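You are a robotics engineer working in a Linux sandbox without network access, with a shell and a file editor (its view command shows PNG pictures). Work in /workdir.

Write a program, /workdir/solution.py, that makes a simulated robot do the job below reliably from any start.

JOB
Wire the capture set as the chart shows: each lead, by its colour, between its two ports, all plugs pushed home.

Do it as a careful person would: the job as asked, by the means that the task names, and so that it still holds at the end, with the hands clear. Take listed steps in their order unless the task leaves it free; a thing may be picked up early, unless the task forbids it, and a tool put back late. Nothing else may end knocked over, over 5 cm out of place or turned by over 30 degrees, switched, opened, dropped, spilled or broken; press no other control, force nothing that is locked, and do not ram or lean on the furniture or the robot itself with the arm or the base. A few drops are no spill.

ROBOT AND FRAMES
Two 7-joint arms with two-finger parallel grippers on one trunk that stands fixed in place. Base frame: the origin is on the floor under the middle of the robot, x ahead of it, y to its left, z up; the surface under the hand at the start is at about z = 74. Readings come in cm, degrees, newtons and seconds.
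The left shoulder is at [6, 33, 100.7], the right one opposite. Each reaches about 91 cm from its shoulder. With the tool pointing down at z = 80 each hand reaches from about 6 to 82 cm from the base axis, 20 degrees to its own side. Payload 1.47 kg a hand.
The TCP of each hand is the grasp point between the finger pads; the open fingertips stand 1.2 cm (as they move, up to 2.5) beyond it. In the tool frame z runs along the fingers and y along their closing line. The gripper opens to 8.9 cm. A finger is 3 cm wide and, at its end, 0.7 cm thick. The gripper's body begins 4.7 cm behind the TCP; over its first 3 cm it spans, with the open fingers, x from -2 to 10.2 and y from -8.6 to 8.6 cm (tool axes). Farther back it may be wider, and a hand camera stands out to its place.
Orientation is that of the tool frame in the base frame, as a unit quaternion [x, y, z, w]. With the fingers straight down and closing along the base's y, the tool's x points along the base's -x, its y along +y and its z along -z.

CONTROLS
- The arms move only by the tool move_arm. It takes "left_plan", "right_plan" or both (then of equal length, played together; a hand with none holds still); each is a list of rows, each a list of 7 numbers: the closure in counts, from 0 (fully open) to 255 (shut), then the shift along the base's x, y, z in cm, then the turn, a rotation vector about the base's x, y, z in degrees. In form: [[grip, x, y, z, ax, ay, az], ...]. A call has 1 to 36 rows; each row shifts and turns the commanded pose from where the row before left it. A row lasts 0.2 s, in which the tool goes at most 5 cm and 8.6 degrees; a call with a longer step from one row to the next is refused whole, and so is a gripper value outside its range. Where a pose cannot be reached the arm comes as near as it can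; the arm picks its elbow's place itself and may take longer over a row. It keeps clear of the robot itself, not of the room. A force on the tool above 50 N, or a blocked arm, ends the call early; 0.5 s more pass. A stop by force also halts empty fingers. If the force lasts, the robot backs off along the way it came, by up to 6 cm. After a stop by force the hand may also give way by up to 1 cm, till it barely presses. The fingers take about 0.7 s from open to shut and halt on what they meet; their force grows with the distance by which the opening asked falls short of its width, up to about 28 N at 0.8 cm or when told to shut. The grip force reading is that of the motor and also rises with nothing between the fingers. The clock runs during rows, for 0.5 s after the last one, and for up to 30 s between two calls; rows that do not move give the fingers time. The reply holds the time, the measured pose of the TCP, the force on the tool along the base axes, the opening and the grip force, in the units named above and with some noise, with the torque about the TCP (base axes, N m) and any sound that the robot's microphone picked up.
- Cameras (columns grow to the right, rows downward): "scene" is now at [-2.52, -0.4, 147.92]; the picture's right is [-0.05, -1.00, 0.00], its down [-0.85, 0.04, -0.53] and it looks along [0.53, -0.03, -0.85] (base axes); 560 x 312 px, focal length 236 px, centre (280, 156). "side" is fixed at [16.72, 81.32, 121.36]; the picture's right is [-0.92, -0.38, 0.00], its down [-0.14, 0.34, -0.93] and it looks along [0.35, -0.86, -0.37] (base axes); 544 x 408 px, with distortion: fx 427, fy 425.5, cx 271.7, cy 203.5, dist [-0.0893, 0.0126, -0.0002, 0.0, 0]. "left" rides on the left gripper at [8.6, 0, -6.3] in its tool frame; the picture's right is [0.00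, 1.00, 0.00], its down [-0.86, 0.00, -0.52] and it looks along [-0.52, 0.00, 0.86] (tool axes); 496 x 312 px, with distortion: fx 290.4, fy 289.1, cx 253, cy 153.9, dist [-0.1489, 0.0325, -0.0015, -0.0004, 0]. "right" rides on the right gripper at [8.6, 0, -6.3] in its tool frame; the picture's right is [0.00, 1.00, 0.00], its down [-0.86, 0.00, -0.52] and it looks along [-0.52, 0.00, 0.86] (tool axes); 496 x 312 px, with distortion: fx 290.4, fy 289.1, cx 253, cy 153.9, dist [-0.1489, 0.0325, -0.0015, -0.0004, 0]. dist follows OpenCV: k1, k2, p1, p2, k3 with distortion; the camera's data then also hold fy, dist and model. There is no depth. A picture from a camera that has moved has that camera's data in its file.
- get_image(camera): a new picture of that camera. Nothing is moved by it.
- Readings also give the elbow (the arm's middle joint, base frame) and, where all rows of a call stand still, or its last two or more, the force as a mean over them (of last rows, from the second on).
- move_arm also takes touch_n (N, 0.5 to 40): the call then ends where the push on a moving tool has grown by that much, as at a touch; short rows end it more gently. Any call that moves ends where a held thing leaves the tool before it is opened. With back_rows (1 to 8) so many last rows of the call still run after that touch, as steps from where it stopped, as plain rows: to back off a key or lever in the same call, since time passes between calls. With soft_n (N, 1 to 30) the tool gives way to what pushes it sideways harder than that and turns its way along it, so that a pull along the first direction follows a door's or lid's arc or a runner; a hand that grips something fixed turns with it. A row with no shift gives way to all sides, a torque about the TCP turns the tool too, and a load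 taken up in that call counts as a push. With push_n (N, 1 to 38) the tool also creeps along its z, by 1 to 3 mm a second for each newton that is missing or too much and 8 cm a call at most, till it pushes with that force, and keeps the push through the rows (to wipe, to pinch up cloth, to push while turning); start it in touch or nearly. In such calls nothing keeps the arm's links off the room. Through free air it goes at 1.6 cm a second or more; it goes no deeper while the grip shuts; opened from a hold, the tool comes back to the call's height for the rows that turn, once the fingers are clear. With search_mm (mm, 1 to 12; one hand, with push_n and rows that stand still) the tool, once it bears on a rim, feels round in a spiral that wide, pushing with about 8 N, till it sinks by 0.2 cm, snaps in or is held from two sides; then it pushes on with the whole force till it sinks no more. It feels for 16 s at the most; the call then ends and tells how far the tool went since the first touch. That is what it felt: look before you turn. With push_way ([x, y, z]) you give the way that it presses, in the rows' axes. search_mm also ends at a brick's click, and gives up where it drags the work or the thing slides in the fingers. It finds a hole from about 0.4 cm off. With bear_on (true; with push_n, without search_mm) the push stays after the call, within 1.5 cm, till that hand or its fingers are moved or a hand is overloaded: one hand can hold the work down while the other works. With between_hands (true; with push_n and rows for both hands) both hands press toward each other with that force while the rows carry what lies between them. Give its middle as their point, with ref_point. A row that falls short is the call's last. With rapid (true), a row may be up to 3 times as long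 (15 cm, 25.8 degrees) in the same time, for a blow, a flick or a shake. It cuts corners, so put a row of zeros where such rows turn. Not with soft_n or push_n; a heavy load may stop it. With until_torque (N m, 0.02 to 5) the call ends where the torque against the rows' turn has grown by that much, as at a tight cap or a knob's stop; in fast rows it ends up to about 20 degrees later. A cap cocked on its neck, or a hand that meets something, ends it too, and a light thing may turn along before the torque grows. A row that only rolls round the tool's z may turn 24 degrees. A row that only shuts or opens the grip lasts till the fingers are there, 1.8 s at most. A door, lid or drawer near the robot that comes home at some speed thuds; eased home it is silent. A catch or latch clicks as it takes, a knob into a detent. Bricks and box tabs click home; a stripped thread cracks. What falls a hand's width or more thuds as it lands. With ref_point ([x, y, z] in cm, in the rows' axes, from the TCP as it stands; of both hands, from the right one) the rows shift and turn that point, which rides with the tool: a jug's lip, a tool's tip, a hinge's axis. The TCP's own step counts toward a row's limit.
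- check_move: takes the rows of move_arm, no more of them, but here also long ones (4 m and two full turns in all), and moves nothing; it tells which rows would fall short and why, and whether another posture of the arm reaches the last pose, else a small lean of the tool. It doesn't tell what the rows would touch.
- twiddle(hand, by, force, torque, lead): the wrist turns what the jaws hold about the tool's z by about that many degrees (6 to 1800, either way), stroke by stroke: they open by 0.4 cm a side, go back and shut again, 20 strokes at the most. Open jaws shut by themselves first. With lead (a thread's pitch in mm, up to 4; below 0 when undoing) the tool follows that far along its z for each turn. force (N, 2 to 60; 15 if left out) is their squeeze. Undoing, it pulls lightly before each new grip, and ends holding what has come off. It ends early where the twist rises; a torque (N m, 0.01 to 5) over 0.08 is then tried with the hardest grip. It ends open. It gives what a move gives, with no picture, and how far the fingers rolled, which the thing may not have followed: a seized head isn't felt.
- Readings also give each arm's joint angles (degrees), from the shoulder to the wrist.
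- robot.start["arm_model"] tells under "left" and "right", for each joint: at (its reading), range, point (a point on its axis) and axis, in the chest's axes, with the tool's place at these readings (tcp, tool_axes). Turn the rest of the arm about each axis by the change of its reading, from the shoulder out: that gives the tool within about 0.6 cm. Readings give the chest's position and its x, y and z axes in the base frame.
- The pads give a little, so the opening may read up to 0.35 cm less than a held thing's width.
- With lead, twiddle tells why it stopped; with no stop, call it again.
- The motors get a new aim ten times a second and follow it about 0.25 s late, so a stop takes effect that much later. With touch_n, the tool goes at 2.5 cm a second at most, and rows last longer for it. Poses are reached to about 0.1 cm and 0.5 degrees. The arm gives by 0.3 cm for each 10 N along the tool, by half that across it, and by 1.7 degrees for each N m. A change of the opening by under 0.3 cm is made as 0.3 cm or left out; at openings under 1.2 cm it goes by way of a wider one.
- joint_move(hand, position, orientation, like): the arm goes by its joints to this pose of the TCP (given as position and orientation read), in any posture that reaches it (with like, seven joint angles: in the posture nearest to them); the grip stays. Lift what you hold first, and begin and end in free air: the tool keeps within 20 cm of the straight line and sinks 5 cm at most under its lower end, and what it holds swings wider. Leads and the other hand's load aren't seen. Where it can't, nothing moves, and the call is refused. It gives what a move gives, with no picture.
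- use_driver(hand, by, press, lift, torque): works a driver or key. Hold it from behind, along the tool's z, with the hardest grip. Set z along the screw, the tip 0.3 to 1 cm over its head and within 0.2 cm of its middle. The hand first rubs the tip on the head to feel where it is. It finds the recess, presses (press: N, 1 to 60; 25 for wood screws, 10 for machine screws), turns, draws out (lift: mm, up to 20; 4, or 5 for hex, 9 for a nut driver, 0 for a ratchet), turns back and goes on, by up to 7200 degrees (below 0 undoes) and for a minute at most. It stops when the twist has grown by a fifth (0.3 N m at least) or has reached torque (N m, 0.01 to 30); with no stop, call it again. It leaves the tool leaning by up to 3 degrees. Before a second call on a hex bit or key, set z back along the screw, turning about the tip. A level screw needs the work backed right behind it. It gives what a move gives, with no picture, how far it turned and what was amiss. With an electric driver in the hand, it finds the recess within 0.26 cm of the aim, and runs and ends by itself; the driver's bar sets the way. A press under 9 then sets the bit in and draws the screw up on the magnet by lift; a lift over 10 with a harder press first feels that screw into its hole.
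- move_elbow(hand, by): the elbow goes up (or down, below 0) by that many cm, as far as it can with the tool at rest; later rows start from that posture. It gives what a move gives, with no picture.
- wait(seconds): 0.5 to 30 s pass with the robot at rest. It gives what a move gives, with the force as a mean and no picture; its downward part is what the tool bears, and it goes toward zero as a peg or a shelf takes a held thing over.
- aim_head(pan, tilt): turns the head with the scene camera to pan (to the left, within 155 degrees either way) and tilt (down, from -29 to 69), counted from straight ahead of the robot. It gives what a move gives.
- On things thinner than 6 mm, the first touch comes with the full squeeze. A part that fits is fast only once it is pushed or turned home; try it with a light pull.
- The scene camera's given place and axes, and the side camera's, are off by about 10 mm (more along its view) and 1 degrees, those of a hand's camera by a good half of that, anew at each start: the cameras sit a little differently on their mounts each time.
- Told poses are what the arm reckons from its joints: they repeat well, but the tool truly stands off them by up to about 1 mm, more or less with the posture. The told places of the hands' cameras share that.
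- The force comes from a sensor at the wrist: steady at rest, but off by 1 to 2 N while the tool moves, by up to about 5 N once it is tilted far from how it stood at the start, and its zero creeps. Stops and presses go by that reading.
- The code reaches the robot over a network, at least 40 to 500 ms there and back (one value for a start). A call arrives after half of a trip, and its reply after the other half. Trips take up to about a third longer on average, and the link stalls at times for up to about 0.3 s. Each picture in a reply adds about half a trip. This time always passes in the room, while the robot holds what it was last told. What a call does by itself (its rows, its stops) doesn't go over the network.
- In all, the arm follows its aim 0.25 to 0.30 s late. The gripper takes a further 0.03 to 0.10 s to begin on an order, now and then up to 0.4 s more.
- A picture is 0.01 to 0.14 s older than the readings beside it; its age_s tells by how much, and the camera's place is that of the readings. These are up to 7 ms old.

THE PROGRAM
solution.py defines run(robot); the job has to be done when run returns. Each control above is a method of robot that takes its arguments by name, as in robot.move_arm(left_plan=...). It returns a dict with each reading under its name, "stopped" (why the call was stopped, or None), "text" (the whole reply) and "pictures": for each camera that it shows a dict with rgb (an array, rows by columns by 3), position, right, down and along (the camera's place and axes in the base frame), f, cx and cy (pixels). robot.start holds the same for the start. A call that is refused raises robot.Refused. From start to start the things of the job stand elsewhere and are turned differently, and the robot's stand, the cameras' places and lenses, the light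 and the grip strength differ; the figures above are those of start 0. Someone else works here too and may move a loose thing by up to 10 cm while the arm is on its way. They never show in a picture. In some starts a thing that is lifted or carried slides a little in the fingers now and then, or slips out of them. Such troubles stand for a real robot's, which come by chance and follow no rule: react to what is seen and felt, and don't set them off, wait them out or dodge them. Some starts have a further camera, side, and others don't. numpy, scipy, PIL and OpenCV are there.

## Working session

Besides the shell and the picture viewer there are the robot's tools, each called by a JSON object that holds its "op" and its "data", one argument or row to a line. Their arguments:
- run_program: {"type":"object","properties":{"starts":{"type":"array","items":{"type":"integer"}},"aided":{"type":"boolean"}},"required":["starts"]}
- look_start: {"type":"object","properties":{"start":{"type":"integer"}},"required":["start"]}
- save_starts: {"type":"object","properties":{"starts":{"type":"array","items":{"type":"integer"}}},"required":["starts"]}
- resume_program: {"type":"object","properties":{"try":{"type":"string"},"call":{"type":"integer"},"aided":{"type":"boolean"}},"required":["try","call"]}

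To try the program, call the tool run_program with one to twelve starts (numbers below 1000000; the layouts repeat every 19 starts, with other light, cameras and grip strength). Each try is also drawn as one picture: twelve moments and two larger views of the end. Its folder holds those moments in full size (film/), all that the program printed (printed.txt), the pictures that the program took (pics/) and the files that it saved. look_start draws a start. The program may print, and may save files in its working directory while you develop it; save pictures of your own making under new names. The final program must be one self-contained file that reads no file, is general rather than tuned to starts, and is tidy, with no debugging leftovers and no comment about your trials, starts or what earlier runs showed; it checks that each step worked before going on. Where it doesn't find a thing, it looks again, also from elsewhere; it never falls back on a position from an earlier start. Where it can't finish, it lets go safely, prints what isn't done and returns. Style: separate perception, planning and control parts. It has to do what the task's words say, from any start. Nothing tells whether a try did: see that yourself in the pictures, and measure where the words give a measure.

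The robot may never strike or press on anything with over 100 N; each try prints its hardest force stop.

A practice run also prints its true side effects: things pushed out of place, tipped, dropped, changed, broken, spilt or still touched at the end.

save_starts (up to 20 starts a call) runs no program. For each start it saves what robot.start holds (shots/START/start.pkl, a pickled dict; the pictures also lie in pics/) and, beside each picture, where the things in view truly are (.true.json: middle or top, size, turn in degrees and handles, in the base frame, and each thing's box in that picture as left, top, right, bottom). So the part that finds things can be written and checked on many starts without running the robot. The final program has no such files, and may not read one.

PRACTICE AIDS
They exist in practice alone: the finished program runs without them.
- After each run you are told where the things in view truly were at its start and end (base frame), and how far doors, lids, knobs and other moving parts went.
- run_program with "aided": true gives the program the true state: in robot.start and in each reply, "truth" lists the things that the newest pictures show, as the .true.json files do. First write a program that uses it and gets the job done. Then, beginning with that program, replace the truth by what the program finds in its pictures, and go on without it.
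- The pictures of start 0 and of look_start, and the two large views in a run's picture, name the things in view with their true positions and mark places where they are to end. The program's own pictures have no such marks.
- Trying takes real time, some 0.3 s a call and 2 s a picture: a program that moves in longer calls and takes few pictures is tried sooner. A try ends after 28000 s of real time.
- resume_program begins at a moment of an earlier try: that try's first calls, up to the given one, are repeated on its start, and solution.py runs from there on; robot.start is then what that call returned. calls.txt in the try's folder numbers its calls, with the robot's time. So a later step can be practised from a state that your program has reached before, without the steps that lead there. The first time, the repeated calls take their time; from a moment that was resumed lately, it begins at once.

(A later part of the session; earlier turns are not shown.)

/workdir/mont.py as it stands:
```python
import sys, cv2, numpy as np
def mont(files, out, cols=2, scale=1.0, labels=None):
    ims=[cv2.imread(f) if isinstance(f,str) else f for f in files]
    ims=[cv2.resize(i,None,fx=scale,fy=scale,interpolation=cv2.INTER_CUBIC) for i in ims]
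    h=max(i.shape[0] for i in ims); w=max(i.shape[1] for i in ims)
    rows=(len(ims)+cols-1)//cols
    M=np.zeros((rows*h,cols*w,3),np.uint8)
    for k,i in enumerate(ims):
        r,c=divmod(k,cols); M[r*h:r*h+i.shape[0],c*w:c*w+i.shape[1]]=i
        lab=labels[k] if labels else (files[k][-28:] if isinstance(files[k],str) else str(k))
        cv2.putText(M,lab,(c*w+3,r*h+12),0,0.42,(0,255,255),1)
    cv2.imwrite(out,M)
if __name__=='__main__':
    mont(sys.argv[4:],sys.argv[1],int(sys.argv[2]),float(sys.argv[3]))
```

```bash
cd /workdir && cat src/g_job.py; cat exp/shim.py
```

```text
# ======================================================================================
# Control: looking
# ======================================================================================

HOVER = 8.0


class Scene:
    """What is known of the bench, and the looks that find it out."""

    def __init__(self, robot):
        self.bench = Bench(NOMINAL_TABLE)
        self.hands = Hands(robot, self.bench)
        self.face = None
        self.row = []
        self.ports = {}
        self.leads = {}
        self.upper = {}

    @property
    def unwired(self):
        return [colour for colour, ports in self.ports.items() if not all(port.filled for port in ports)]

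    @property
    def clutter(self):
        return self.bench.clutter(self.leads.values()) & (self.bench.cells[..., 0] > self.face - 30)

    def look_down(self, x, y, height=42.0):
        """Maps the bench from above a point."""
        place = np.array([x, y, self.bench.height + height])
        arm = self.hands.go(camera_pose(place, 0, 3), camera_pose(place, 180, -3))
        self.bench.update(arm.view(past_the_fingers(*arm.pictures_open_and_shut())), place, 0.85 * height)

    def feel_bench(self):
        """Takes the bench's height from a touch at a bare spot."""
        room = self.bench.distance_to(self.bench.bare < 0.5)
        spots = placed(patch((-22, -14), (-12, 12), 1), [self.face, 0, self.bench.height], 0)
        spot = spots[self.bench.read(room, spots).argmax()]
        arm = self.hands.go(*((spot + UP * (FINGERTIP + 3), tool_rotation(yaw)) for yaw in (0, 180)))
        arm.grip(0)
        if not arm.feel_to((spot + UP * (FINGERTIP - 3), arm.rotation)):
            raise Setback("the bench was not felt")
        self.bench.set_height(arm.position[2] - FINGERTIP)

    def look_ahead(self, back, y, height, pitch):
        arm = self.hands.go((np.array([self.face - back, y, self.bench.height + height]), tool_rotation(0, pitch)))
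        arm.grip(FULLY_OPEN)
        return arm

    def learn_wiring(self, middle):
        """Reads the chart and finds the ports that it speaks of, looking about a y."""
        for back, aside in ((13, 2), (18, -3), (16, 8), (22, 0)):
            chart = read_chart(self.look_ahead(back, middle + aside, 31, 58).picture())
            if chart:
                break
        else:
            raise Setback("the chart could not be read")
        for back, stands in ((8, (26, 14, 2, -10, -22)), (9, (-36, -26, -16, -6, 4, 14, 24, 34))):
            views = [self.look_ahead(back, middle + aside, 15, 32).view() for aside in stands]
            face = find_face(views, self.bench.height, self.face + np.arange(-3, 2, 0.25))
            row = find_ports(views, face, self.bench.height, 2 * len(chart))
            if row and all(row[k].is_round == KINDS[colour].round_port for colour in chart for k in chart[colour]):
                self.face, self.row = face, row
                self.ports = {colour: [row[k] for k in chart[colour]] for colour in chart}
                return
        raise Setback("the ports were not found")

    def get_bearings(self):
        """Finds the bench, the chart and the ports."""
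        for arm in self.hands.arms:
            self.hands.park(arm)
        self.look_down(40, 0, 46)
        self.face = self.bench.back_edge()
        leads = filter(None, (find_lead(self.bench, colour) for colour in KINDS))
        middle = np.mean([plug.centre[1] for lead in leads for plug in lead.plugs] or [0])
        self.feel_bench()
        self.learn_wiring(middle)
        self.look_down(self.face - 19, self.row[-1].place[1] - 12)
        self.look_down(self.face - 19, self.row[0].place[1] - 8)

    def survey(self, y):
        """Finds every lead that is not wired yet, looking first above a y, then from elsewhere."""
        middle = np.mean([port.place[1] for port in self.row]) - 5
        first = np.clip(y, middle - 22, middle + 8)
        for back, y, height in ((19, first, 42), (19, middle - 22, 42), (19, middle + 14, 42), (15, first, 32),
                                (24, middle, 36), (14, middle + 14, 32), (14, middle - 10, 32)):
            self.look_down(self.face - back, y, height)
            found = {colour: find_lead(self.bench, colour) for colour in self.unwired}
            self.leads = {colour: lead for colour, lead in found.items() if lead}
            if len(self.leads) == len(found):
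                break
        if not self.leads:
            raise Setback("no loose lead is to be seen")
        for colour, lead in self.leads.items():
            for port in self.ports[colour]:
                if min(np.linalg.norm((plug.centre - port.place)[:2]) for plug in lead.plugs) > 4:
                    port.filled = False

    def covers(self):
        """The colours of the upper and the lower lead wherever two loose ones cross."""
        for pair in itertools.combinations(sorted(self.leads), 2):
            first, second = (self.leads[colour] for colour in pair)
            points = meeting_points(first, second)
            if not len(points):
                self.upper.pop(pair, None)
            elif pair not in self.upper:
                place = (points.min(0) + points.max(0)) / 2 + UP * 25
                arm = self.hands.go(camera_pose(place, 0, 0), camera_pose(place, 180, 0))
                arm.grip(FULLY_OPEN)
                view = arm.view()
                more = showing(view, first, second) - showing(view, second, first)
                DEBUG.append(('cross', pair, showing(view, first, second), showing(view, second, first)))
                self.upper[pair] = None if abs(more) < 0.2 else pair if more > 0 else pair[::-1]
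        return set(self.upper.values())

    def forget(self, lead):
        """Drops what is known of how a lead lies."""
        self.bench.forget(lead)
        self.upper = {pair: order for pair, order in self.upper.items() if lead.colour not in pair}


# ======================================================================================
# Control: carrying a lead
# ======================================================================================


def choose_pinch(scene, lead, site, arms):
    """The best way for one of these arms to take a lead to a site: the arm, its pinch, the angle by
    which it swings, and the posture to begin in."""
    clutter, options, best = scene.clutter, [], None
    from_clutter = scene.bench.distance_to(clutter)
    for pinch in find_pinches(scene.bench, lead, clutter):
        alike = any(pinch.quarter == other.quarter and np.linalg.norm(pinch.point - other.point) < 1.2 for other in options)
        if not alike and pinch.cost < 9 and any(within_reach(arm.side, pinch.point + UP * FINGERTIP) for arm in arms):
            options.append(pinch)
    for pinch in options[:14]:
        cost = pinch.cost + overhead_cost(scene.bench, from_clutter, site.point, site.yaw + pinch.quarter, pinch.gap)
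        if best and cost > best[0]:
            continue
        short = wrap(site.yaw - pinch.inward)
        for arm, turn in itertools.product(arms, (short, short - 360 * np.sign(short))):
            peel, over, lay = carry_course(lead, pinch, site, turn)
            down = pinch.pose(0)
            posture, effort = arm.kinematics.course([scene.hands.above(down), down, peel[-1], *over, lay[3], lay[-1]])
            total = cost + effort / 40 + abs(turn) / 300 + 0.2 * arm.parked
            if effort < 100 and (not best or total < best[0]):
                best = total, arm, pinch, turn, posture
    if not best:
        raise Setback(f"no hand can take the {lead.colour} lead there")
    return best[1:]


def take_cable(arm, pinch):
    """Feels down to the bench on both sides of a cable and shuts the fingers on it."""
    arm.grip(pinch.gap)
    arm.glide(pinch.pose(2.5), step=2)
    arm.feel_to(pinch.pose(-0.5))
    DEBUG.append(('down', arm.position - pinch.pose(0)[0]))
    arm.shift(UP * 0.08)
    arm.grip(0)
    DEBUG.append(('gap', arm.gap))
    if not 0.1 < arm.gap < 0.5:
        raise Setback("the fingers did not get the cable alone")


def carry(scene, lead, site):
    """Takes a lead by the middle of its cable and lays it down straight at a site."""
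    arms = [arm for arm in scene.hands.arms if arm.side in hands_for_site(site)]
    arm, pinch, turn, posture = choose_pinch(scene, lead, site, arms)
    for _ in range(3):
        scene.hands.bring(arm, pinch.pose(HOVER), posture)
        view, seen_from = arm.view(), pinch
        scene.bench.update(view, pinch.point, 5.5)
        lead = followed(view, lead, pinch.point)
        if not lead:
            raise Setback("the lead has been moved")
        scene.leads[lead.colour] = lead
        arm, pinch, turn, posture = choose_pinch(scene, lead, site, [arm])
        if np.linalg.norm(pinch.point - seen_from.point) < 2.5 and abs(wrap(pinch.yaw - seen_from.yaw)) < 50:
            break
    else:
        raise Setback("there is no steady place to take the cable")
    peel, over, lay = carry_course(lead, pinch, site, turn)
    DEBUG.append(('pinch', arm.side, pinch.point, pinch.yaw, pinch.gap, pinch.off_middle, pinch.cost, turn))
    if not arm.can_follow([pinch.pose(0), *peel, *over, *lay]):
        raise Setback("the arm cannot follow the whole carry")
    take_cable(arm, pinch)
    scene.forget(lead)
    with arm.holding():
        arm.glide(*peel, step=2)
        arm.glide(*over, step=2, rest=4)
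    arm.glide(*lay, step=1.5)
    arm.grip(2.2)
    arm.shift(UP * 3, step=1.5)


# ======================================================================================
# Control: plugging in
# ======================================================================================


def raised(pose, height, back=0.0):
    return pose[0] + [-back, 0, height], pose[1]


def take_plug(arm, plug, pose):
    """Comes down on a plug and shuts the fingers on it."""
    arm.glide(raised(pose, 2), step=2)
    if arm.feel_to(pose, step=0.5, force=4) and arm.position[2] > pose[0][2] + 0.2:
        raise Setback("the fingers met something beside the plug")
    arm.grip(0)
    DEBUG.append(('gap', arm.gap))
    if abs(arm.gap - plug.kind.width) > 0.22:
        raise Setback("the fingers did not get the plug squarely")


def release_plug(arm, plug, home):
    """Lets go of a plug in its port and goes to where the camera sees it well."""
    arm.grip(plug.kind.width + 0.8)
    arm.glide(raised((arm.position, home[1]), 3, back=0.5), step=1.5)
    arm.glide(raised(home, HOVER, back=1), rest=1)


def see_home(arm, colour, port, snapped=False, doubted=False):
    """Looks at a port from above and pushes its plug on until it is home; tells whether it had to."""
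    plug, home = seated_plug(colour, port), home_grasp(colour, port)
    for pushes in range(4):
        out = standing_out(arm.view(), colour, port)
        port.filled = out is not None
        if not port.filled:
            raise Setback(f"the {colour} plug is not in its port")
        if snapped and out < 0.3:
            port.leeway = max(port.leeway, out + 0.1)
        if out < port.leeway and (pushes or not doubted):
            return pushes > 0
        if pushes < 3:
            take_plug(arm, plug, raised(home, 0, back=out))
            snapped = arm.push_in(search_mm=2)
            release_plug(arm, plug, home)
    raise Setback(f"the {colour} plug does not go home")


def plug_in(scene, lead, plug, port):
    """Takes a loose plug to its port and pushes it home."""
    pose, home = plug_grasp(plug), home_grasp(lead.colour, port)
    between = [(pose[0] + (home[0] - pose[0]) * share + UP * 6, tool_rotation(wrap(plug.yaw) * (1 - share), PLUG_PITCH))
               for share in (0.33, 0.67)]
    ways = scene.hands.ways([[pose, *between, home]])
    if not ways:
        raise Setback(f"no hand reaches both the {lead.colour} plug and its port")
    arm, _, posture = ways[0]
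    scene.hands.bring(arm, raised(pose, HOVER), posture)
    arm.grip(plug.kind.width + PLUG_PLAY)
    fitted, amiss = fit_plug(arm.view(), lead.colour, plug)
    DEBUG.append(('fit', arm.side, fitted.centre, fitted.yaw, amiss, fitted.centre - plug.centre))
    if amiss > 0.3:
        raise Setback(f"the {lead.colour} plug is not where it was seen")
    take_plug(arm, fitted, plug_grasp(fitted))
    scene.forget(lead)
    before = plug.kind.tip + 0.4
    with arm.holding():
        arm.glide((arm.position + UP * 7, arm.rotation), raised(home, 5, back=before + 2.5), step=2)
        arm.glide(raised(home, 0, back=before + 1), step=1.5)
        arm.feel_to(raised(home, 0, back=before), step=0.5, force=6)
        DEBUG.append(('home', home[0]))
        snapped = arm.push_in(search_mm=5)
        if not snapped and arm.position[0] < home[0][0] - plug.kind.tip + 0.25:
            arm.shift([-3, 0, 0], step=1)
            raise Setback(f"the {lead.colour} plug did not find its port")
    port.filled = True
    release_plug(arm, plug, home)
    see_home(arm, lead.colour, port, snapped, doubted=not snapped)


def inspect(scene):
    """Looks at every port; tells whether all plugs were found home without another push."""
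    pushed = False
    for port in scene.row:
        colour = next(colour for colour, ports in scene.ports.items() if port in ports)
        home = home_grasp(colour, port)
        arm = scene.hands.go(raised(home, HOVER, back=1))
        arm.grip(KINDS[colour].width + 0.8)
        pushed |= see_home(arm, colour, port)
    return not pushed


# ======================================================================================
# Control: the job
# ======================================================================================

MOST_STEPS = 60
MOST_SETBACKS_IN_A_ROW = 10


class Job:
    """Looks, plans one step, does it, and looks again, until every plug is home."""

    def __init__(self, robot):
        self.scene = Scene(robot)
        self.carries = collections.Counter()
        self.failures = collections.Counter()
        self.deed, self.changed_y = None, 0.0
        self.done = False

    def surcharges(self):
        """What makes deeds dearer: that they have failed, or that a lead has been carried often."""
        dearer = collections.Counter({deed: 0.8 * count for deed, count in self.failures.items()})
        dearer.update({(colour, "carry"): 0.8 * (count - 1) for colour, count in self.carries.items()})
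        return dearer

    def wire(self, lead, plug, port):
        self.deed, self.changed_y = (lead.colour, "wire"), lead.middle[1]
        plug_in(self.scene, lead, plug, port)

    def work_on_leads(self):
        """Finishes a lead that is half wired, or else does the first step of the cheapest order."""
        scene = self.scene
        scene.survey(self.changed_y)
        for colour, lead in scene.leads.items():
            empty, other = sorted(scene.ports[colour], key=lambda port: port.filled)
            if other.filled:
                self.wire(lead, max(lead.plugs, key=lambda plug: np.linalg.norm(plug.centre - other.place)), empty)
                return
        clutter = scene.clutter
        lead, site = Order(scene.bench, list(scene.leads.values()), scene.ports, clutter,
                           find_sites(scene.bench, scene.row, clutter), scene.covers(), self.surcharges()).best()[0]
        if site:
            self.deed, self.changed_y = (lead.colour, "carry"), lead.middle[1]
            carry(scene, lead, site)
            self.changed_y = laid_lead(lead.colour, site).area[:, 1].mean()
            self.carries[lead.colour] += 1
            del self.failures[lead.colour, "wire"]
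        else:
            self.wire(lead, *pairing(lead, scene.ports[lead.colour])[0])

    def step(self):
        self.deed = None
        if not self.scene.ports:
            self.scene.get_bearings()
            self.changed_y = np.mean([port.place[1] for port in self.scene.row])
        elif self.scene.unwired:
            self.work_on_leads()
        else:
            self.done = inspect(self.scene)
        del self.failures[self.deed]

    def work(self):
        setbacks = 0
        for _ in range(MOST_STEPS):
            try:
                self.step()
                setbacks = 0
            except Setback as setback:
                print(f"Setback: {setback}.")
                setbacks += 1
                self.failures[self.deed] += 1
                self.scene.hands.let_go()
            if self.done or setbacks >= MOST_SETBACKS_IN_A_ROW:
                return

    def report(self):
        if self.done:
            return "Done: all plugs were seen home in their ports."
        unwired = self.scene.unwired if self.scene.ports else list(KINDS)
        return f"Not done: leads not wired: {', '.join(unwired)}." if unwired else "Not done: not every plug was seen to be home."


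def run(robot):
    job = Job(robot)
    job.work()
    for arm in job.scene.hands.arms:
        with contextlib.suppress(Setback):
            job.scene.hands.park(arm)
    print(job.report())


# ---------------------------------------------------------------- development shim
import pickle, traceback, time as _time
np.set_printoptions(precision=2, suppress=True, linewidth=200)
MOST_STEPS = 28
MOST_SETBACKS_IN_A_ROW = 5
class _Log(list):
    def append(self, x):
        if _REC: note(' '.join(('%.2f' % v if isinstance(v, float) else str(v)) for v in x))
_REC = None
DEBUG = _Log()
def note(text):
    _REC.notes.append('%4d %6.1f %s' % (len(_REC.calls), _REC.clock, text)); open('notes.txt', 'a').write(_REC.notes[-1] + '\n')
class Recorder:
    def __init__(s, robot):
        s.robot = robot; s.start = robot.start; s.Refused = robot.Refused; s.calls = []; s.notes = []; s.clock = 0; s.truth = None; s.npic = 0
    def __getattr__(s, name):
        def call(**kw):
            try: r = getattr(s.robot, name)(**kw)
            except s.Refused as e:
                s.calls.append((name, kw, str(e))); note('REFUSED %s %s' % (name, e)); raise
            s.calls.append((name, kw, r)); s.clock = r.get('clock', s.clock)
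            if r.get('stopped') and not ({'touch_n', 'push_n'} & set(kw)): note('STOP %s' % r['stopped'])
            if r.get('heard') and 'push_n' not in kw: note('HEARD %s' % r['heard'])
            if name == 'get_image':
                s.truth = r.get('truth'); cv2.imwrite('p%04d.jpg' % len(s.calls), r['pictures'][kw['camera']]['rgb'][..., ::-1])
            return r
        return call
def _truth(colour):
    return [(np.round(np.array(t['centre']) - heading(t['yaw'] + 90) * KINDS[colour].tip / 2, 2).tolist(), wrap(t['yaw'] + 90), t['tilt']) for t in _REC.truth or [] if t['name'] == colour + ' plug']
def _wrap(cls, name, before=None, after=None):
    f = getattr(cls, name)
    def g(self, *a, **k):
        if before: before(self, *a)
        r = f(self, *a, **k)
        if after: after(self, r, *a)
        return r
    setattr(cls, name, g)
def _wrapf(name, before=None, after=None):
    f = globals()[name]
    def g(*a, **k):
        if before: before(*a)
        r = f(*a, **k)
        if after: after(r, *a)
        return r
    globals()[name] = g
_wrap(Scene, 'get_bearings', after=lambda j, r: note('face %.2f table %.2f z %.2f y %s' % (j.face, j.bench.height, j.row[0].place[2], np.array([p.place[1] for p in j.row]))))
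_wrapf('carry', before=lambda j, l, s: note('== CARRY %s -> %s %s' % (l.colour, s.point[:2], s.yaw)))
_wrapf('plug_in', before=lambda j, l, p, port: note('== PLUG %s %s %s -> %.1f' % (l.colour, p.centre[:2], p.yaw, port.place[1])))
_wrapf('inspect', before=lambda j: note('== INSPECT'))
_wrapf('standing_out', after=lambda r, v, c, p: note('truth %s' % _truth(c)) if _REC.truth else None)
_wrap(Scene, 'survey', after=lambda j, r, *a: note('survey ' + ' '.join('%s:%s' % (c[0], [np.r_[p.centre[:2], p.yaw].round().astype(int).tolist() for p in l.plugs]) for c, l in j.leads.items())))
_print = print
def print(*a):
    _print(*a)
    if _REC: note('!! ' + ' '.join(map(str, a)))
_run = run
def run(robot):
    global _REC
    _REC = Recorder(robot)
    try: _run(_REC)
    except Exception:
        note(traceback.format_exc()); _print(traceback.format_exc()[-600:])
    finally:
        pickle.dump((robot.start, _REC.calls), open('record.pkl', 'wb')); _print('end', _REC.clock, len(_REC.calls))
```

```bash
cd /workdir && cat exp/env.py exp/base.py exp/e1.py exp/replay.py exp/calls.py exp/pushes.py /tmp/s.py; ls runs | tail -30
```

```text
import sys,glob,pickle,os,time; sys.path[:0]=['/workdir/exp','/workdir']
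from mont import mont
from offs import off
def load(f): return pickle.load(open(f,'rb'))
for _f in sorted(glob.glob('/workdir/src/[a-y]_*.py')): exec(compile(open(_f).read(),_f,'exec'))
S9=[2,3,4,5,6,7,8,10,11,12,14,17]
def told_mount(s,h):
    st=load(f'/workdir/shots/{s}/start.pkl'); o,a=told_place(st['pictures'][h]); R=Rotation.from_quat(st[h+'_orientation'])
    return R.inv().apply(o-st[h+'_position']),R.inv().apply(a)
DEBUG=[]
COL={'orange':(0,110,255),'yellow':(0,255,255),'green':(0,255,0),'blue':(255,120,0)}
def draw(bench,leads=(),box=(14,58,-42,40),o=(0,0),k=6,extra=()):
    y,x=np.meshgrid(np.arange(box[3],box[2],-1/k)+o[1],np.arange(box[1],box[0],-1/k)+o[0]); G=np.dstack([x,y])
    im=sum(bench.read(bench.shares[c],G)[...,None]*COL[c] for c in COL)*.8+bench.read(bench.clutter([l for l in leads if l])*1.,G)[...,None]*60
    im=np.clip(im,0,255).astype(np.uint8)
    P=lambda p:np.round(np.c_[(box[3]+o[1]-np.atleast_2d(p)[:,1])*k,(box[1]+o[0]-np.atleast_2d(p)[:,0])*k]).astype(np.int32)
    for l in leads:
        if l is None: continue
        cv2.polylines(im,[P(l.cable)],False,(255,255,255),1); cv2.circle(im,tuple(P(l.cable[len(l.cable)//2])[0].tolist()),3,(255,0,255),-1)
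        for p in l.plugs: cv2.arrowedLine(im,tuple(P(p.tail)[0].tolist()),tuple(P(p.centre+3*heading(p.yaw))[0].tolist()),(255,255,255),1)
    for pts,c in extra: cv2.polylines(im,[P(pts)],True,c,1)
    return im
PY=np.array([28.45,23.6,17.5,13.3,9.1,4.9,-4.3,-14.5]); CH={'orange':[0,2],'blue':[1,3],'yellow':[4,6],'green':[5,7]}
def restore(robot, run):
    st, calls = pickle.load(open(f'/workdir/runs/{run}/record.pkl', 'rb'))
    robot.start = {**st, **robot.start}
    sc = Scene(robot); s = pickle.load(open(f'/workdir/exp/state_{run}.pkl', 'rb'))
    for a, (m, c) in zip(sc.hands.arms, s['m']):
        a.mount_error, a.bench_chroma = m, c; a.parked = a.position[2] > 130
        a.closure = float(np.interp(a.gap, [0, 1.56, 2.63, 3.67, 5.38, FULLY_OPEN], [255, 210, 180, 150, 100, 0]))
    sc.face = s['face']; sc.bench.set_height(s['h']); sc.row = [Port(*p) for p in s['row']]
    return sc
def tr(arm, colour):
    arm.picture(); return [(t['centre'], t['yaw'], t['tilt']) for t in _REC.truth if t['name'] == colour + ' plug' and t['centre'][2] > 76]
def fm(arm):
    return np.array(arm.reading[arm.side + '_contact_force']), np.array(arm.reading[arm.side + '_moment'])
def _run(robot):
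    global PLUG_PITCH, PLUG_SAG
    RUN, side, colour, c, yaw, k = ('014_start14', 1, 'orange', [40.9, 13.73, 74.48], -8.4, 0) if robot.start['right_position'][2] < 100 else ('014_start2', 0, 'blue', [39.17, 11.46, 74.51], -6.0, 1)
    PLUG_PITCH = 4.0; PLUG_SAG = 0.05
    sc = restore(robot, RUN); arm = sc.hands.arms[side]; port = sc.row[k]
    plug = Plug(KINDS[colour], np.array(c), yaw); home = home_grasp(colour, port)
    take_plug(arm, plug, plug_grasp(plug)); before = plug.kind.tip + 0.4
    arm.glide((arm.position + UP * 7, arm.rotation), raised(home, 5, back=before + 2.5), step=2)
    arm.glide(raised(home, 0, back=before + 1), step=1.5)
    arm.glide(raised(home, 0, back=before), step=0.5, rest=3); f0, _ = fm(arm); f = f0 * 0; print(tr(arm, colour), f0)
    for i in range(22):
        arm.play([[255, 0.15, 0.05 * f[1], 0.05 * f[2], 0, 0, 0]] + arm.still(2))
        f, m = fm(arm); f = f - f0; print(arm.position - home[0], f.round(0), m[1], arm.reading.get('heard') or '', tr(arm, colour) if i % 6 == 5 else '')
        if f[0] < -34 or arm.position[0] > home[0][0] + .3: break
    print(tr(arm, colour))
class Stop(BaseException): pass
class Replay:
    class Refused(Exception): pass
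    def __init__(s, run, upto):
        s.start, s.calls = load(f'/workdir/runs/{run}/record.pkl'); s.k = 0; s.upto = upto
    def __getattr__(s, name):
        def call(**kw):
            if s.k >= min(s.upto, len(s.calls)): raise Stop
            n, k, r = s.calls[s.k]
            if n != name: print('diverged at', s.k + 1, n, name); raise Stop
            s.k += 1
            if isinstance(r, str): raise s.Refused(r)
            return r
        return call
def replay(run, upto):
    r = Replay(run, upto); j = Job(r)
    try: j.work()
    except Stop: pass
    j.rec = r
    return j
exec(open('/workdir/exp/env.py').read())
run,a,b=sys.argv[1],int(sys.argv[2]),int(sys.argv[3])
st,calls=load(f'/workdir/runs/{run}/record.pkl')
r1=lambda v:' '.join('%.1f'%x for x in v); r0=lambda v:' '.join('%.0f'%x for x in v)
def eul(q):
    R=Rotation.from_quat(q)*Rotation.from_quat([0,1,0,0]).inv(); p,x,y=R.as_euler('yxz',degrees=True); return 'yaw %.0f pitch %.0f roll %.0f'%(y,-p,x)
for i in range(a-1,min(b,len(calls))):
    n,k,r=calls[i]
    if n=='get_image': print(i+1,'img',k['camera']); continue
    h=k.get('hand') or ('left' if 'left_plan' in k else 'right')
    if isinstance(r,str): print(i+1,n,h,r1(k['position']),eul(k['orientation']),'like',r0(k['like']),'REF',r[:60]); continue
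    if n=='check_move': print(i+1,'check',r['text'][-260:].replace('\n',' ')); continue
    print(i+1,n[0],h[0],len(k.get(h+'_plan',[])),r1(r[h+'_position']),eul(r[h+'_orientation']),'g %.2f'%r[h+'_finger_gap'],'| j',r0(r[h+'_joint angles']),'| e',r0(r[h+'_elbow']),('like '+r0(k['like'])) if 'like' in k else '',(r['stopped'] or '')[14:75])
exec(open('/workdir/exp/env.py').read())
for run in sys.argv[1:]:
    st,calls=load(f'/workdir/runs/{run}/record.pkl'); print(run)
    notes=[l.split(None,2) for l in open(f'/workdir/runs/{run}/notes.txt')]
    for i,(n,k,r) in enumerate(calls):
        if n=='move_arm' and 'push_n' in k:
            h='left' if 'left_plan' in k else 'right'; b=[c[2] for c in calls[:i] if c[0]=='move_arm'][-1]
            d=np.array(r[h+'_position'])-b[h+'_position']; nx=calls[i+1][2]; e=np.array(nx[h+'_position'])-r[h+'_position']
            seat=next((x[2].split()[1] for x in notes if len(x)==3 and x[0].isdigit() and int(x[0])>i and x[2].startswith('seat')),'')
            print(i+1,h[0],'y%.0f'%r[h+'_position'][1],'s%d'%k.get('search_mm',0),'g%.1f'%r[h+'_finger_gap'],'d',' '.join('%.2f'%v for v in d),'t%.0f'%(r['clock']-b['clock']),r.get('heard') or '-','F',*np.round(r[h+'_contact_force']).astype(int),'M',*np.round(r[h+'_moment'],1),'out',seat,(r['stopped'] or '').split('): ')[-1][:14])
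exec(open('/workdir/exp/env.py').read()); exec(open('/workdir/exp/replay.py').read())
for run in sys.argv[1:]:
    run,n=run.split(':'); j=replay(run,int(n)); s=j.scene
    pickle.dump(dict(m=[(a.mount_error,a.bench_chroma) for a in s.hands.arms],face=s.face,h=s.bench.height,row=[(p.place,p.is_round) for p in s.row]),open(f'exp/state_{run}.pkl','wb')); print(j.rec.k,[a.mount_error is not None for a in s.hands.arms])
008_start9
009_start10
009_start11
009_start12
009_start14
009_start17
009_start2
009_start3
009_start4
009_start5
009_start6
009_start7
009_start8
010_start1
010_start11
010_start8
011_start11
012_start11
013_start1
014_start0
014_start11
014_start12
014_start14
014_start2
014_start4
014_start7
014_start8
015_start14
016_start14
017_start2
```

```bash
cd /workdir && cat runs/014_start8/notes.txt | cut -c1-220
```

```text
  51   75.0 face 50.09 table 73.94 z 77.22 y [ 18.44  13.64   7.54   3.34  -0.91  -5.06 -14.26 -24.46]
  55   78.6 survey o:[[43, -10, -36], [46, -6, -36]] y:[[43, 13, 12], [43, 17, 12]] g:[[40, 6, -18], [39, 1, -12]] b:[[35, -19, -24], [37, -15, -24]]
  58   82.4 cross ('green', 'orange') 0.00 0.00
  62   87.8 cross ('green', 'yellow') 0.00 0.00
  62   87.8 7.87 2500 ((2, 18), (1, 20), (0, 15), (0, -2), (3, 9), (3, -2), (1, 6), (1, -2), (2, 4), (2, -2))
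  62   87.8 == CARRY green -> [ 29.59 -24.46] -90
  66   99.3 pinch right [21.86  8.36 74.24] -97.80 2.20 0.00 -0.17 -82.20
  70  107.6 down [ 0.01 -0.02  0.04]
  72  109.9 gap 0.33
  83  135.1 survey o:[[36, -8, -180], [41, -7, 24]] y:[[43, 13, 12], [43, 17, 12]] g:[[24, -41, -90], [34, -42, -90]] b:[[37, -14, -12], [36, -19, -18]]
  86  142.7 cross ('blue', 'orange') 0.00 0.91
  86  142.7 17.47 2915 ((1, 9), (0, 4), (0, -2), (2, 3), (3, 7), (2, -2), (1, 3), (1, -2), (3, 3), (3, -2))
  86  142.7 == CARRY yellow -> [ 26.59 -52.46] 90
  90  154.8 !! Setback: the lead has been moved.
  96  161.7 survey o:[[36, -9, -168], [42, -8, 6]] y:[[37, -7, 84], [34, -6, 90]] g:[[24, -41, -90], [34, -42, -90]] b:[[36, -14, 168], [36, -19, -36]]
 100  167.7 cross ('blue', 'yellow') 0.00 0.32
 105  180.6 cross ('green', 'yellow') 0.80 0.00
 109  185.2 cross ('orange', 'yellow') 0.00 0.50
 109  185.2 9.37 493 ((2, 20), (1, 18), (0, 15), (0, -2), (3, 9), (3, -2), (1, 6), (1, -2), (2, 4), (2, -2))
 109  185.2 == CARRY green -> [ 26.59 -52.46] 90
 122  213.9 !! Setback: there is no steady place to take the cable.
 128  223.7 survey o:[[36, -8, -180], [41, -7, 24]] y:[[37, -5, 90], [34, -5, 90]] g:[[24, -41, -90], [34, -42, -90]] b:[[36, -14, 162], [36, -19, -42]]
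 128  223.7 10.02 507 ((1, 19), (0, 15), (0, -2), (3, 9), (3, -2), (1, 6), (1, -2), (2, 3), (2, -2))
 128  223.7 == CARRY yellow -> [ 26.59 -52.46] 90
 131  232.0 pinch right [ 33.17 -22.53  74.24] 254.33 1.40 1.00 0.29 -74.33
 135  239.0 down [0.1  0.07 0.05]
 137  241.1 gap 0.30
 155  274.1 survey o:[[41, -8, 0], [41, -10, 6]] y:[[30, -44, 72], [34, -46, 48]] g:[[34, -42, -90], [24, -41, -90]] b:[[37, -15, -24], [35, -19, -24]]
 158  279.9 cross ('green', 'yellow') 0.50 0.50
 158  279.9 6.99 364 ((0, 15), (0, -2), (3, 9), (3, -2), (1, 6), (1, -2), (2, 3), (2, -2))
 158  279.9 == CARRY orange -> [22.09  9.54] 0.0
 162  289.1 pinch right [28.04 -7.82 74.24] -179.15 1.40 7.00 2.57 89.15
 166  296.5 down [0.03 0.02 0.04]
 168  298.6 gap 0.37
 179  324.5 survey o:[[39, 8, 12], [30, 19, 48]] y:[[30, -44, 72], [34, -46, 48]] g:[[34, -42, -90], [24, -41, -90]] b:[[36, -19, -24], [37, -15, -24]]
 179  324.5 5.57 355 ((0, -2), (3, 9), (3, -2), (1, 6), (1, -2), (2, 3), (2, -2))
 179  324.5 == PLUG orange [38.5  7.6] 12 -> 7.5
 183  335.9 fit right [38.45  7.5  74.49] 9.62 0.02 [-0.05 -0.1   0.  ]
 186  340.2 gap 1.70
 189  345.0 home [47.59  7.54 79.77]
 190  349.6 push [47.49  7.6  80.03] None [0.9, -0.03, 0.4] ): it sank and bears again, or is held fro
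 194  353.6 seat 0.45 -0.00 -1.13 0.03
 194  353.6 truth [([30.39, 18.76, 74.5], 76.0, 90), ([48.15, 7.5, 77.3], 0.0, 87)]
 197  358.2 gap 1.70
 198  372.1 push [47.76  7.59 80.06] snap [0.62, 0.03, 0.27] ): it sank and bears again, or is held fro
 202  376.1 seat 0.18 0.04 -0.67 0.03
 202  376.1 truth [([30.4, 18.76, 74.5], 77.0, 90), ([48.45, 7.5, 77.3], 0.0, 86)]
 208  386.0 survey o:[[30, 19, 78], [50, 8, 6]] y:[[30, -44, 72], [34, -46, 48]] g:[[34, -42, -90], [24, -41, -90]] b:[[37, -15, -24], [36, -19, -24]]
 208  386.0 == PLUG orange [30.5 19.3] 78 -> 18.4
 213  398.1 fit left [30.5  18.89 74.49] 77.29 0.03 [ 0.   -0.41  0.  ]
 216  402.8 gap 1.70
 219  409.0 home [47.59 18.44 79.77]
 220  414.3 push [48.1  18.42 80.07] snap [1.04, -0.01, 0.4] : it sank and bears again, or is held from
 224  418.1 seat 0.05 0.02 0.27 0.02
 224  418.1 truth [([48.45, 18.4, 77.3], 0.0, 86), ([48.45, 7.5, 77.3], 0.0, 87)]
 230  428.3 survey y:[[30, -44, 72], [34, -46, 48]] g:[[34, -42, -90], [24, -41, -90]] b:[[37, -15, -24], [35, -19, -24]]
 230  428.3 5.10 151 ((2, 10), (2, -2), (0, 6), (0, -2), (1, 3), (1, -2))
 230  428.3 == CARRY blue -> [22.09 -0.46] 0.0
 233  436.1 pinch left [20.11 -9.3  74.24] 31.00 2.20 1.50 0.44 59.00
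 237  443.4 down [ 0.06 -0.04  0.07]
 239  445.8 gap 0.30
 250  470.6 survey y:[[30, -44, 72], [34, -46, 48]] g:[[34, -42, -90], [24, -41, -90]] b:[[41, -3, 0], [38, 5, 0]]
 250  470.6 3.93 63 ((2, -2), (0, 6), (0, -2), (1, 3), (1, -2))
 250  470.6 == PLUG blue [37.7  5.2] 0 -> 13.6
 254  480.2 fit left [37.82  5.15 74.54] 2.98 0.01 [ 0.12 -0.05  0.  ]
 257  484.7 gap 2.07
 260  490.1 home [47.59 13.64 79.72]
 261  495.4 push [47.79 13.6  79.75] snap [0.87, -0.05, 0.2] : it sank and bears again, or is held from
 265  499.5 seat 0.07 -0.00 -0.01 0.06
 265  499.5 truth [([48.45, 13.6, 77.3], 0.0, 86), ([41.07, -2.69, 74.6], -43.0, 90)]
 271  509.5 survey y:[[30, -44, 72], [34, -46, 48]] g:[[34, -42, -90], [24, -41, -90]] b:[[41, -3, -42], [50, 15, 0]]
 271  509.5 == PLUG blue [41.1 -2.7] -42 -> 3.3
 276  521.5 fit right [41.09 -2.77 74.54] -43.38 0.01 [-0.01 -0.07  0.  ]
 279  525.9 gap 2.07
 282  531.1 home [47.59  3.34 79.72]
 283  535.1 push [47.76  3.38 79.74] snap [0.83, 0.04, 0.18] ): it sank and bears again, or is held fro
 287  538.9 seat 0.12 -0.02 -0.18 0.01
 287  538.9 truth [([48.45, 13.6, 77.3], 0.0, 87), ([48.45, 3.3, 77.3], 0.0, 86)]
 293  548.8 survey y:[[30, -44, 72], [34, -46, 48]] g:[[34, -42, -90], [24, -41, -90]]
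 293  548.8 3.74 39 ((0, 6), (0, -2), (1, 3), (1, -2))
 293  548.8 == CARRY yellow -> [22.09 -8.46] 0.0
 296  556.1 pinch right [ 22.32 -57.31  74.24] 30.71 1.40 3.00 1.64 59.29
 300  562.8 down [ 0.12 -0.02  0.07]
 302  564.9 gap 0.33
 313  591.7 survey y:[[35, -3, 18], [37, -6, 12]] g:[[24, -42, -90], [34, -42, -90]]
 313  591.7 4.54 41 ((0, 6), (0, -2), (1, 3), (1, -2))
 313  591.7 == CARRY yellow -> [22.09 -8.46] 0.0
 317  602.8 pinch left [21.89 -8.88 74.24] 50.87 1.40 3.50 1.46 39.13
 321  609.6 down [-0.01 -0.02  0.08]
 323  611.9 gap 0.30
 334  636.1 survey y:[[37, -9, 18], [30, 1, 72]] g:[[24, -42, -90], [33, -42, -90]]
 334  636.1 3.76 10 ((0, -2), (1, 3), (1, -2))
 334  636.1 == PLUG yellow [37.3 -9.2] 18 -> -14.3
 338  644.5 fit left [37.65 -9.15 74.54] 14.63 0.01 [0.35 0.05 0.  ]
 341  649.0 gap 2.07
 344  654.4 home [ 47.59 -14.26  79.72]
 345  663.7 push [ 47.64 -14.36  80.03] None [0.62, 0.0, 0.42] : it sank and bears again, or is held from
 349  667.6 seat 0.65 0.06 0.80 0.10
 349  667.6 truth [([48.85, -14.29, 77.0], -179.0, 95), ([31.36, 1.75, 74.6], -85.0, 90)]
 352  672.1 gap 2.11
 353  689.5 push [ 47.02 -14.41  79.81] None [0.14, -0.08, 0.02] 
 357  693.8 seat 0.53 0.04 -0.20 0.09
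 357  693.8 truth [([48.95, -14.3, 77.1], -180.0, 94), ([31.35, 1.75, 74.6], -84.0, 90)]
 360  698.2 gap 2.11
 361  715.5 push [ 47.11 -14.27  79.74] None [0.06, 0.03, 0.0] 
 365  719.7 seat 0.46 0.00 -0.71 0.09
 365  719.7 truth [([48.95, -14.31, 77.1], 179.0, 93), ([31.45, 1.75, 74.6], -84.0, 90)]
 368  724.4 gap 2.11
 369  741.6 push [ 47.14 -14.22  79.69] None [0.06, 0.06, 0.02] 
 373  745.9 seat 0.42 -0.03 -0.99 0.06
 373  745.9 truth [([49.05, -14.31, 77.1], 179.0, 92), ([31.45, 1.75, 74.6], -84.0, 90)]
 373  745.9 !! Setback: the yellow plug does not go home.
 380  756.7 survey y:[[31, 1, 96], [50, -14, 0]] g:[[24, -42, -90], [33, -42, -90]]
 380  756.7 == PLUG yellow [31.4  1.1] 96 -> -0.9
 384  763.5 fit left [31.54  0.92 74.54] 96.42 0.03 [ 0.14 -0.18  0.  ]
 387  768.4 gap 2.07
 390  775.0 home [47.59 -0.91 79.72]
 391  792.7 push [47.18 -0.89 79.62] None [0.26, 0.0, 0.04] 
 393  795.8 !! Setback: the left hand did not get where it was sent: out of reach.
 400  806.9 survey g:[[24, -42, -90], [34, -42, -90]]
 400  806.9 2.51 2 ((0, 4), (0, -2))
 400  806.9 == CARRY green -> [ 22.09 -12.46] 0.0
 404  820.8 pinch right [ 29.64 -24.12  74.24] -181.17 2.20 0.00 -0.31 91.17
 408  827.6 down [0.09 0.02 0.04]
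 410  829.8 gap 0.33
 421  855.0 survey g:[[40, -8, 0], [39, -18, 0]]
 421  855.0 0.19 1 ((0, -2),)
 421  855.0 == PLUG green [ 38.7 -17.8] 0 -> -24.5
 425  864.0 fit right [ 38.61 -17.89  74.54] 2.35 0.00 [-0.09 -0.09  0.  ]
 428  868.4 gap 1.18
 431  873.6 home [ 47.59 -24.46  79.72]
 432  877.7 push [ 47.49 -24.43  79.66] None [0.93, -0.01, 0.11] ): it sank and bears again, or is held fro
 436  881.7 seat 0.32 -0.06 0.39 0.01
 436  881.7 truth [([40.18, -8.33, 74.7], 28.0, 86), ([48.3, -24.5, 77.2], 0.0, 89)]
 439  886.2 gap 1.18
 440  889.0 push [ 47.67 -24.45  79.83] snap [0.34, -0.01, 0.05] ): it sank and bears again, or is held fro
 444  892.8 seat 0.16 -0.02 0.61 0.01
 444  892.8 truth [([40.19, -8.34, 74.7], 29.0, 85), ([48.5, -24.5, 77.2], 0.0, 89)]
 450  902.9 survey g:[[50, -25, 0], [40, -8, 30]]
 450  902.9 == PLUG green [40.4 -8.2] 30 -> -5.1
 454  912.1 fit right [40.23 -8.26 74.54] 28.61 0.01 [-0.17 -0.06  0.  ]
 457  916.5 gap 1.18
 460  921.5 home [47.59 -5.06 79.72]
 461  929.4 push [47.03 -5.05 79.79] None [0.45, -0.01, 0.11] ): it sank and bears again, or is held fro
 465  933.3 seat 0.88 0.10 2.46 0.02
 465  933.3 truth [([47.8, -5.22, 77.1], 2.0, 92), ([48.5, -24.5, 77.2], 0.0, 90)]
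 468  938.0 gap 1.18
 469  955.2 push [47.03 -5.05 79.72] None [0.26, 0.01, -0.01] 
 473  959.6 seat 0.59 -0.02 0.77 0.02
 473  959.6 truth [([48.0, -5.1, 77.2], 0.0, 91), ([48.5, -24.5, 77.2], 0.0, 90)]
 476  963.9 gap 1.18
 477  981.2 push [47.07 -5.   79.64] None [0.06, 0.06, -0.02] 
 481  985.4 seat 0.56 0.01 0.77 0.02
 481  985.4 truth [([48.1, -5.1, 77.2], 0.0, 91), ([48.5, -24.5, 77.2], 0.0, 90)]
 484  989.9 gap 1.18
 485 1007.2 push [47.17 -5.12 79.79] None [0.15, -0.06, 0.03] 
 489 1011.4 seat 0.46 -0.00 0.79 0.02
 489 1011.4 truth [([48.2, -5.1, 77.2], 0.0, 90), ([48.5, -24.5, 77.2], 0.0, 90)]
 489 1011.4 !! Setback: the green plug does not go home.
 491 1013.8 == INSPECT
 495 1018.2 seat 0.21 0.07 0.10 0.02
 495 1018.2 truth [([48.45, 18.4, 77.3], 0.0, 87), ([48.45, 7.5, 77.3], 0.0, 87)]
 498 1022.6 gap 1.70
 499 1039.9 push [47.39 18.47 79.78] None [0.05, -0.03, -0.01] 
 503 1044.1 seat 0.20 0.04 -0.36 0.02
 503 1044.1 truth [([48.45, 18.4, 77.3], 0.0, 88), ([48.45, 7.51, 77.3], -1.0, 88)]
 506 1048.9 gap 1.70
 507 1066.2 push [47.37 18.42 79.76] None [0.03, -0.02, 0.0] 
 511 1070.4 seat 0.20 0.06 -0.28 0.02
 511 1070.4 truth [([48.45, 18.4, 77.2], 0.0, 88), ([48.45, 7.61, 77.2], -1.0, 88)]
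 514 1075.1 gap 1.70
 515 1092.4 push [47.37 18.46 79.73] None [0.03, 0.02, 0.03] 
 517 1095.3 !! Setback: the right hand did not get where it was sent: out of reach.
 519 1098.0 == INSPECT
 521 1099.4 seat 0.21 0.04 -0.60 0.01
 521 1099.4 truth [([48.45, 18.4, 77.2], 0.0, 88), ([48.45, 7.62, 77.2], -2.0, 89)]
 524 1104.1 gap 1.70
 525 1121.3 push [47.41 18.47 79.78] None [0.02, 0.03, 0.01] 
 527 1124.3 !! Setback: the right hand did not get where it was sent: out of reach.
 529 1127.1 == INSPECT
 531 1128.4 seat 0.21 0.06 0.08 0.02
 531 1128.4 truth [([48.45, 18.4, 77.2], 0.0, 89), ([48.45, 7.62, 77.2], -2.0, 89)]
 534 1133.4 gap 1.70
 535 1150.7 push [47.4  18.31 79.69] None [0.01, -0.12, -0.04] 
 537 1153.7 !! Setback: the right hand did not get where it was sent: out of reach.
 539 1156.4 == INSPECT
 541 1157.7 seat 0.21 0.07 -0.05 0.02
 541 1157.7 truth [([48.45, 18.4, 77.2], 0.0, 89), ([48.45, 7.62, 77.2], -3.0, 90)]
 544 1162.4 gap 1.70
 545 1179.7 push [47.37 18.5  79.82] None [-0.01, 0.06, -0.01] 
 547 1182.7 !! Setback: the right hand did not get where it was sent: out of reach.
 550 1188.7 !! Not done: not every plug was seen to be home.
```

```bash
cd /workdir && python3 mont.py v/a.png 3 1.3 runs/014_start8/p0058.jpg runs/014_start8/p0062.jpg runs/014_start8/p0086.jpg runs/014_start8/p0338.jpg runs/014_start8/p0384.jpg runs/014_start8/p0254.jpg; ls runs/014_start8 | head -20; cat shots/8/pics/*scene*.true.json | head -c 3000
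```

```text
calls.txt
film
film.png
notes.txt
p0004.jpg
p0006.jpg
p0008.jpg
p0010.jpg
p0018.jpg
p0021.jpg
p0025.jpg
p0029.jpg
p0033.jpg
p0037.jpg
p0041.jpg
p0043.jpg
p0045.jpg
p0047.jpg
p0049.jpg
p0051.jpg
{"time_s": 0.0, "things": [{"name": "orange lead", "centre": [35.4, -1.8, 74.4], "corners": [[28.5, 0.3, 74.5], [41.1, -8.5, 74.5], [43.8, -4.6, 74.6], [30.2, 3.1, 74.6]], "top_z": 74.6, "box": [277, 142, 310, 177]}, {"name": "orange plug", "centre": [46.1, -6.1, 74.5], "size": [1.7, 1.1, 3.9], "yaw": -124.0, "tilt": 90, "foot_top_z": [74.0, 75.1], "box": [299, 133, 308, 142]}, {"name": "orange plug", "centre": [43.4, -10.1, 74.5], "size": [1.7, 1.1, 3.9], "yaw": -125.0, "tilt": 90, "foot_top_z": [74.0, 75.1], "box": [309, 139, 318, 149]}, {"name": "blue lead", "centre": [26.1, -12.9, 74.3], "corners": [[19.0, -12.4, 74.2], [33.2, -18.2, 74.6], [34.9, -13.8, 74.6], [20.1, -9.0, 74.2]], "top_z": 74.6, "box": [310, 163, 337, 206]}, {"name": "blue plug", "centre": [37.5, -14.8, 74.6], "size": [2.1, 1.2, 3.9], "yaw": -111.0, "tilt": 90, "foot_top_z": [74.0, 75.2], "box": [322, 152, 330, 164]}, {"name": "blue plug", "centre": [35.7, -19.2, 74.6], "size": [2.1, 1.2, 3.9], "yaw": -111.0, "tilt": 90, "foot_top_z": [74.0, 75.2], "box": [334, 157, 342, 168]}, {"name": "yellow lead", "centre": [32.2, 13.0, 74.5], "corners": [[25.2, 13.2, 75.0], [25.6, 10.0, 74.7], [40.8, 12.0, 74.6], [40.5, 16.8, 74.6]], "top_z": 75.1, "box": [243, 146, 260, 185]}, {"name": "yellow plug", "centre": [43.2, 17.3, 74.6], "size": [2.1, 1.2, 3.9], "yaw": -79.0, "tilt": 90, "foot_top_z": [74.0, 75.2], "box": [241, 136, 247, 146]}, {"name": "yellow plug", "centre": [43.5, 12.5, 74.6], "size": [2.1, 1.2, 3.9], "yaw": -79.0, "tilt": 90, "foot_top_z": [74.0, 75.2], "box": [253, 136, 259, 147]}, {"name": "green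 lead", "centre": [28.7, 6.3, 74.4], "corners": [[21.7, 7.0, 74.2], [36.4, 1.2, 74.6], [37.3, 6.3, 74.6], [22.7, 10.1, 74.2]], "top_z": 74.7, "box": [255, 155, 284, 195]}, {"name": "green plug", "centre": [40.2, 5.3, 74.6], "size": [1.2, 1.2, 4.4], "yaw": -109.0, "tilt": 90, "foot_top_z": [74.0, 75.2], "box": [270, 144, 276, 155]}, {"name": "green plug", "centre": [39.4, 0.5, 74.6], "size": [1.2, 1.2, 4.4], "yaw": -103.0, "tilt": 90, "foot_top_z": [74.0, 75.2], "box": [283, 146, 288, 158]}, {"name": "small spray bottle", "centre": [39.0, 24.5, 79.3], "size": [3.2, 3.2, 10.6], "yaw": -90.0, "tilt": 0, "foot_top_z": [74.0, 84.6], "box": [215, 131, 228, 152]}, {"name": "lens brush", "centre": [32.0, 24.0, 78.4], "size": [2.3, 2.3, 8.8], "yaw": -90.0, "tilt": 0, "foot_top_z": [74.0, 82.8], "box": [213, 151, 225, 167]}, {"name": "caddy", "centre": [54.5, 37.2, 75.4], "size": [24.6, 19.0, 2.8], "yaw": -90.0, "tilt": 0, "foot_top_z": [74.0, 76.8], "box": [163, 94, 234, 136]}, {"name": "red scrap tray", "centre": [40.0, -34.5, 75.0], "size": [8.5, 7.5, 2.0], "yaw": -90.0, "tilt": 0, "foot_top_z": [74.0, 76.0], "box": [366, 144, 393, 164]}]}
```

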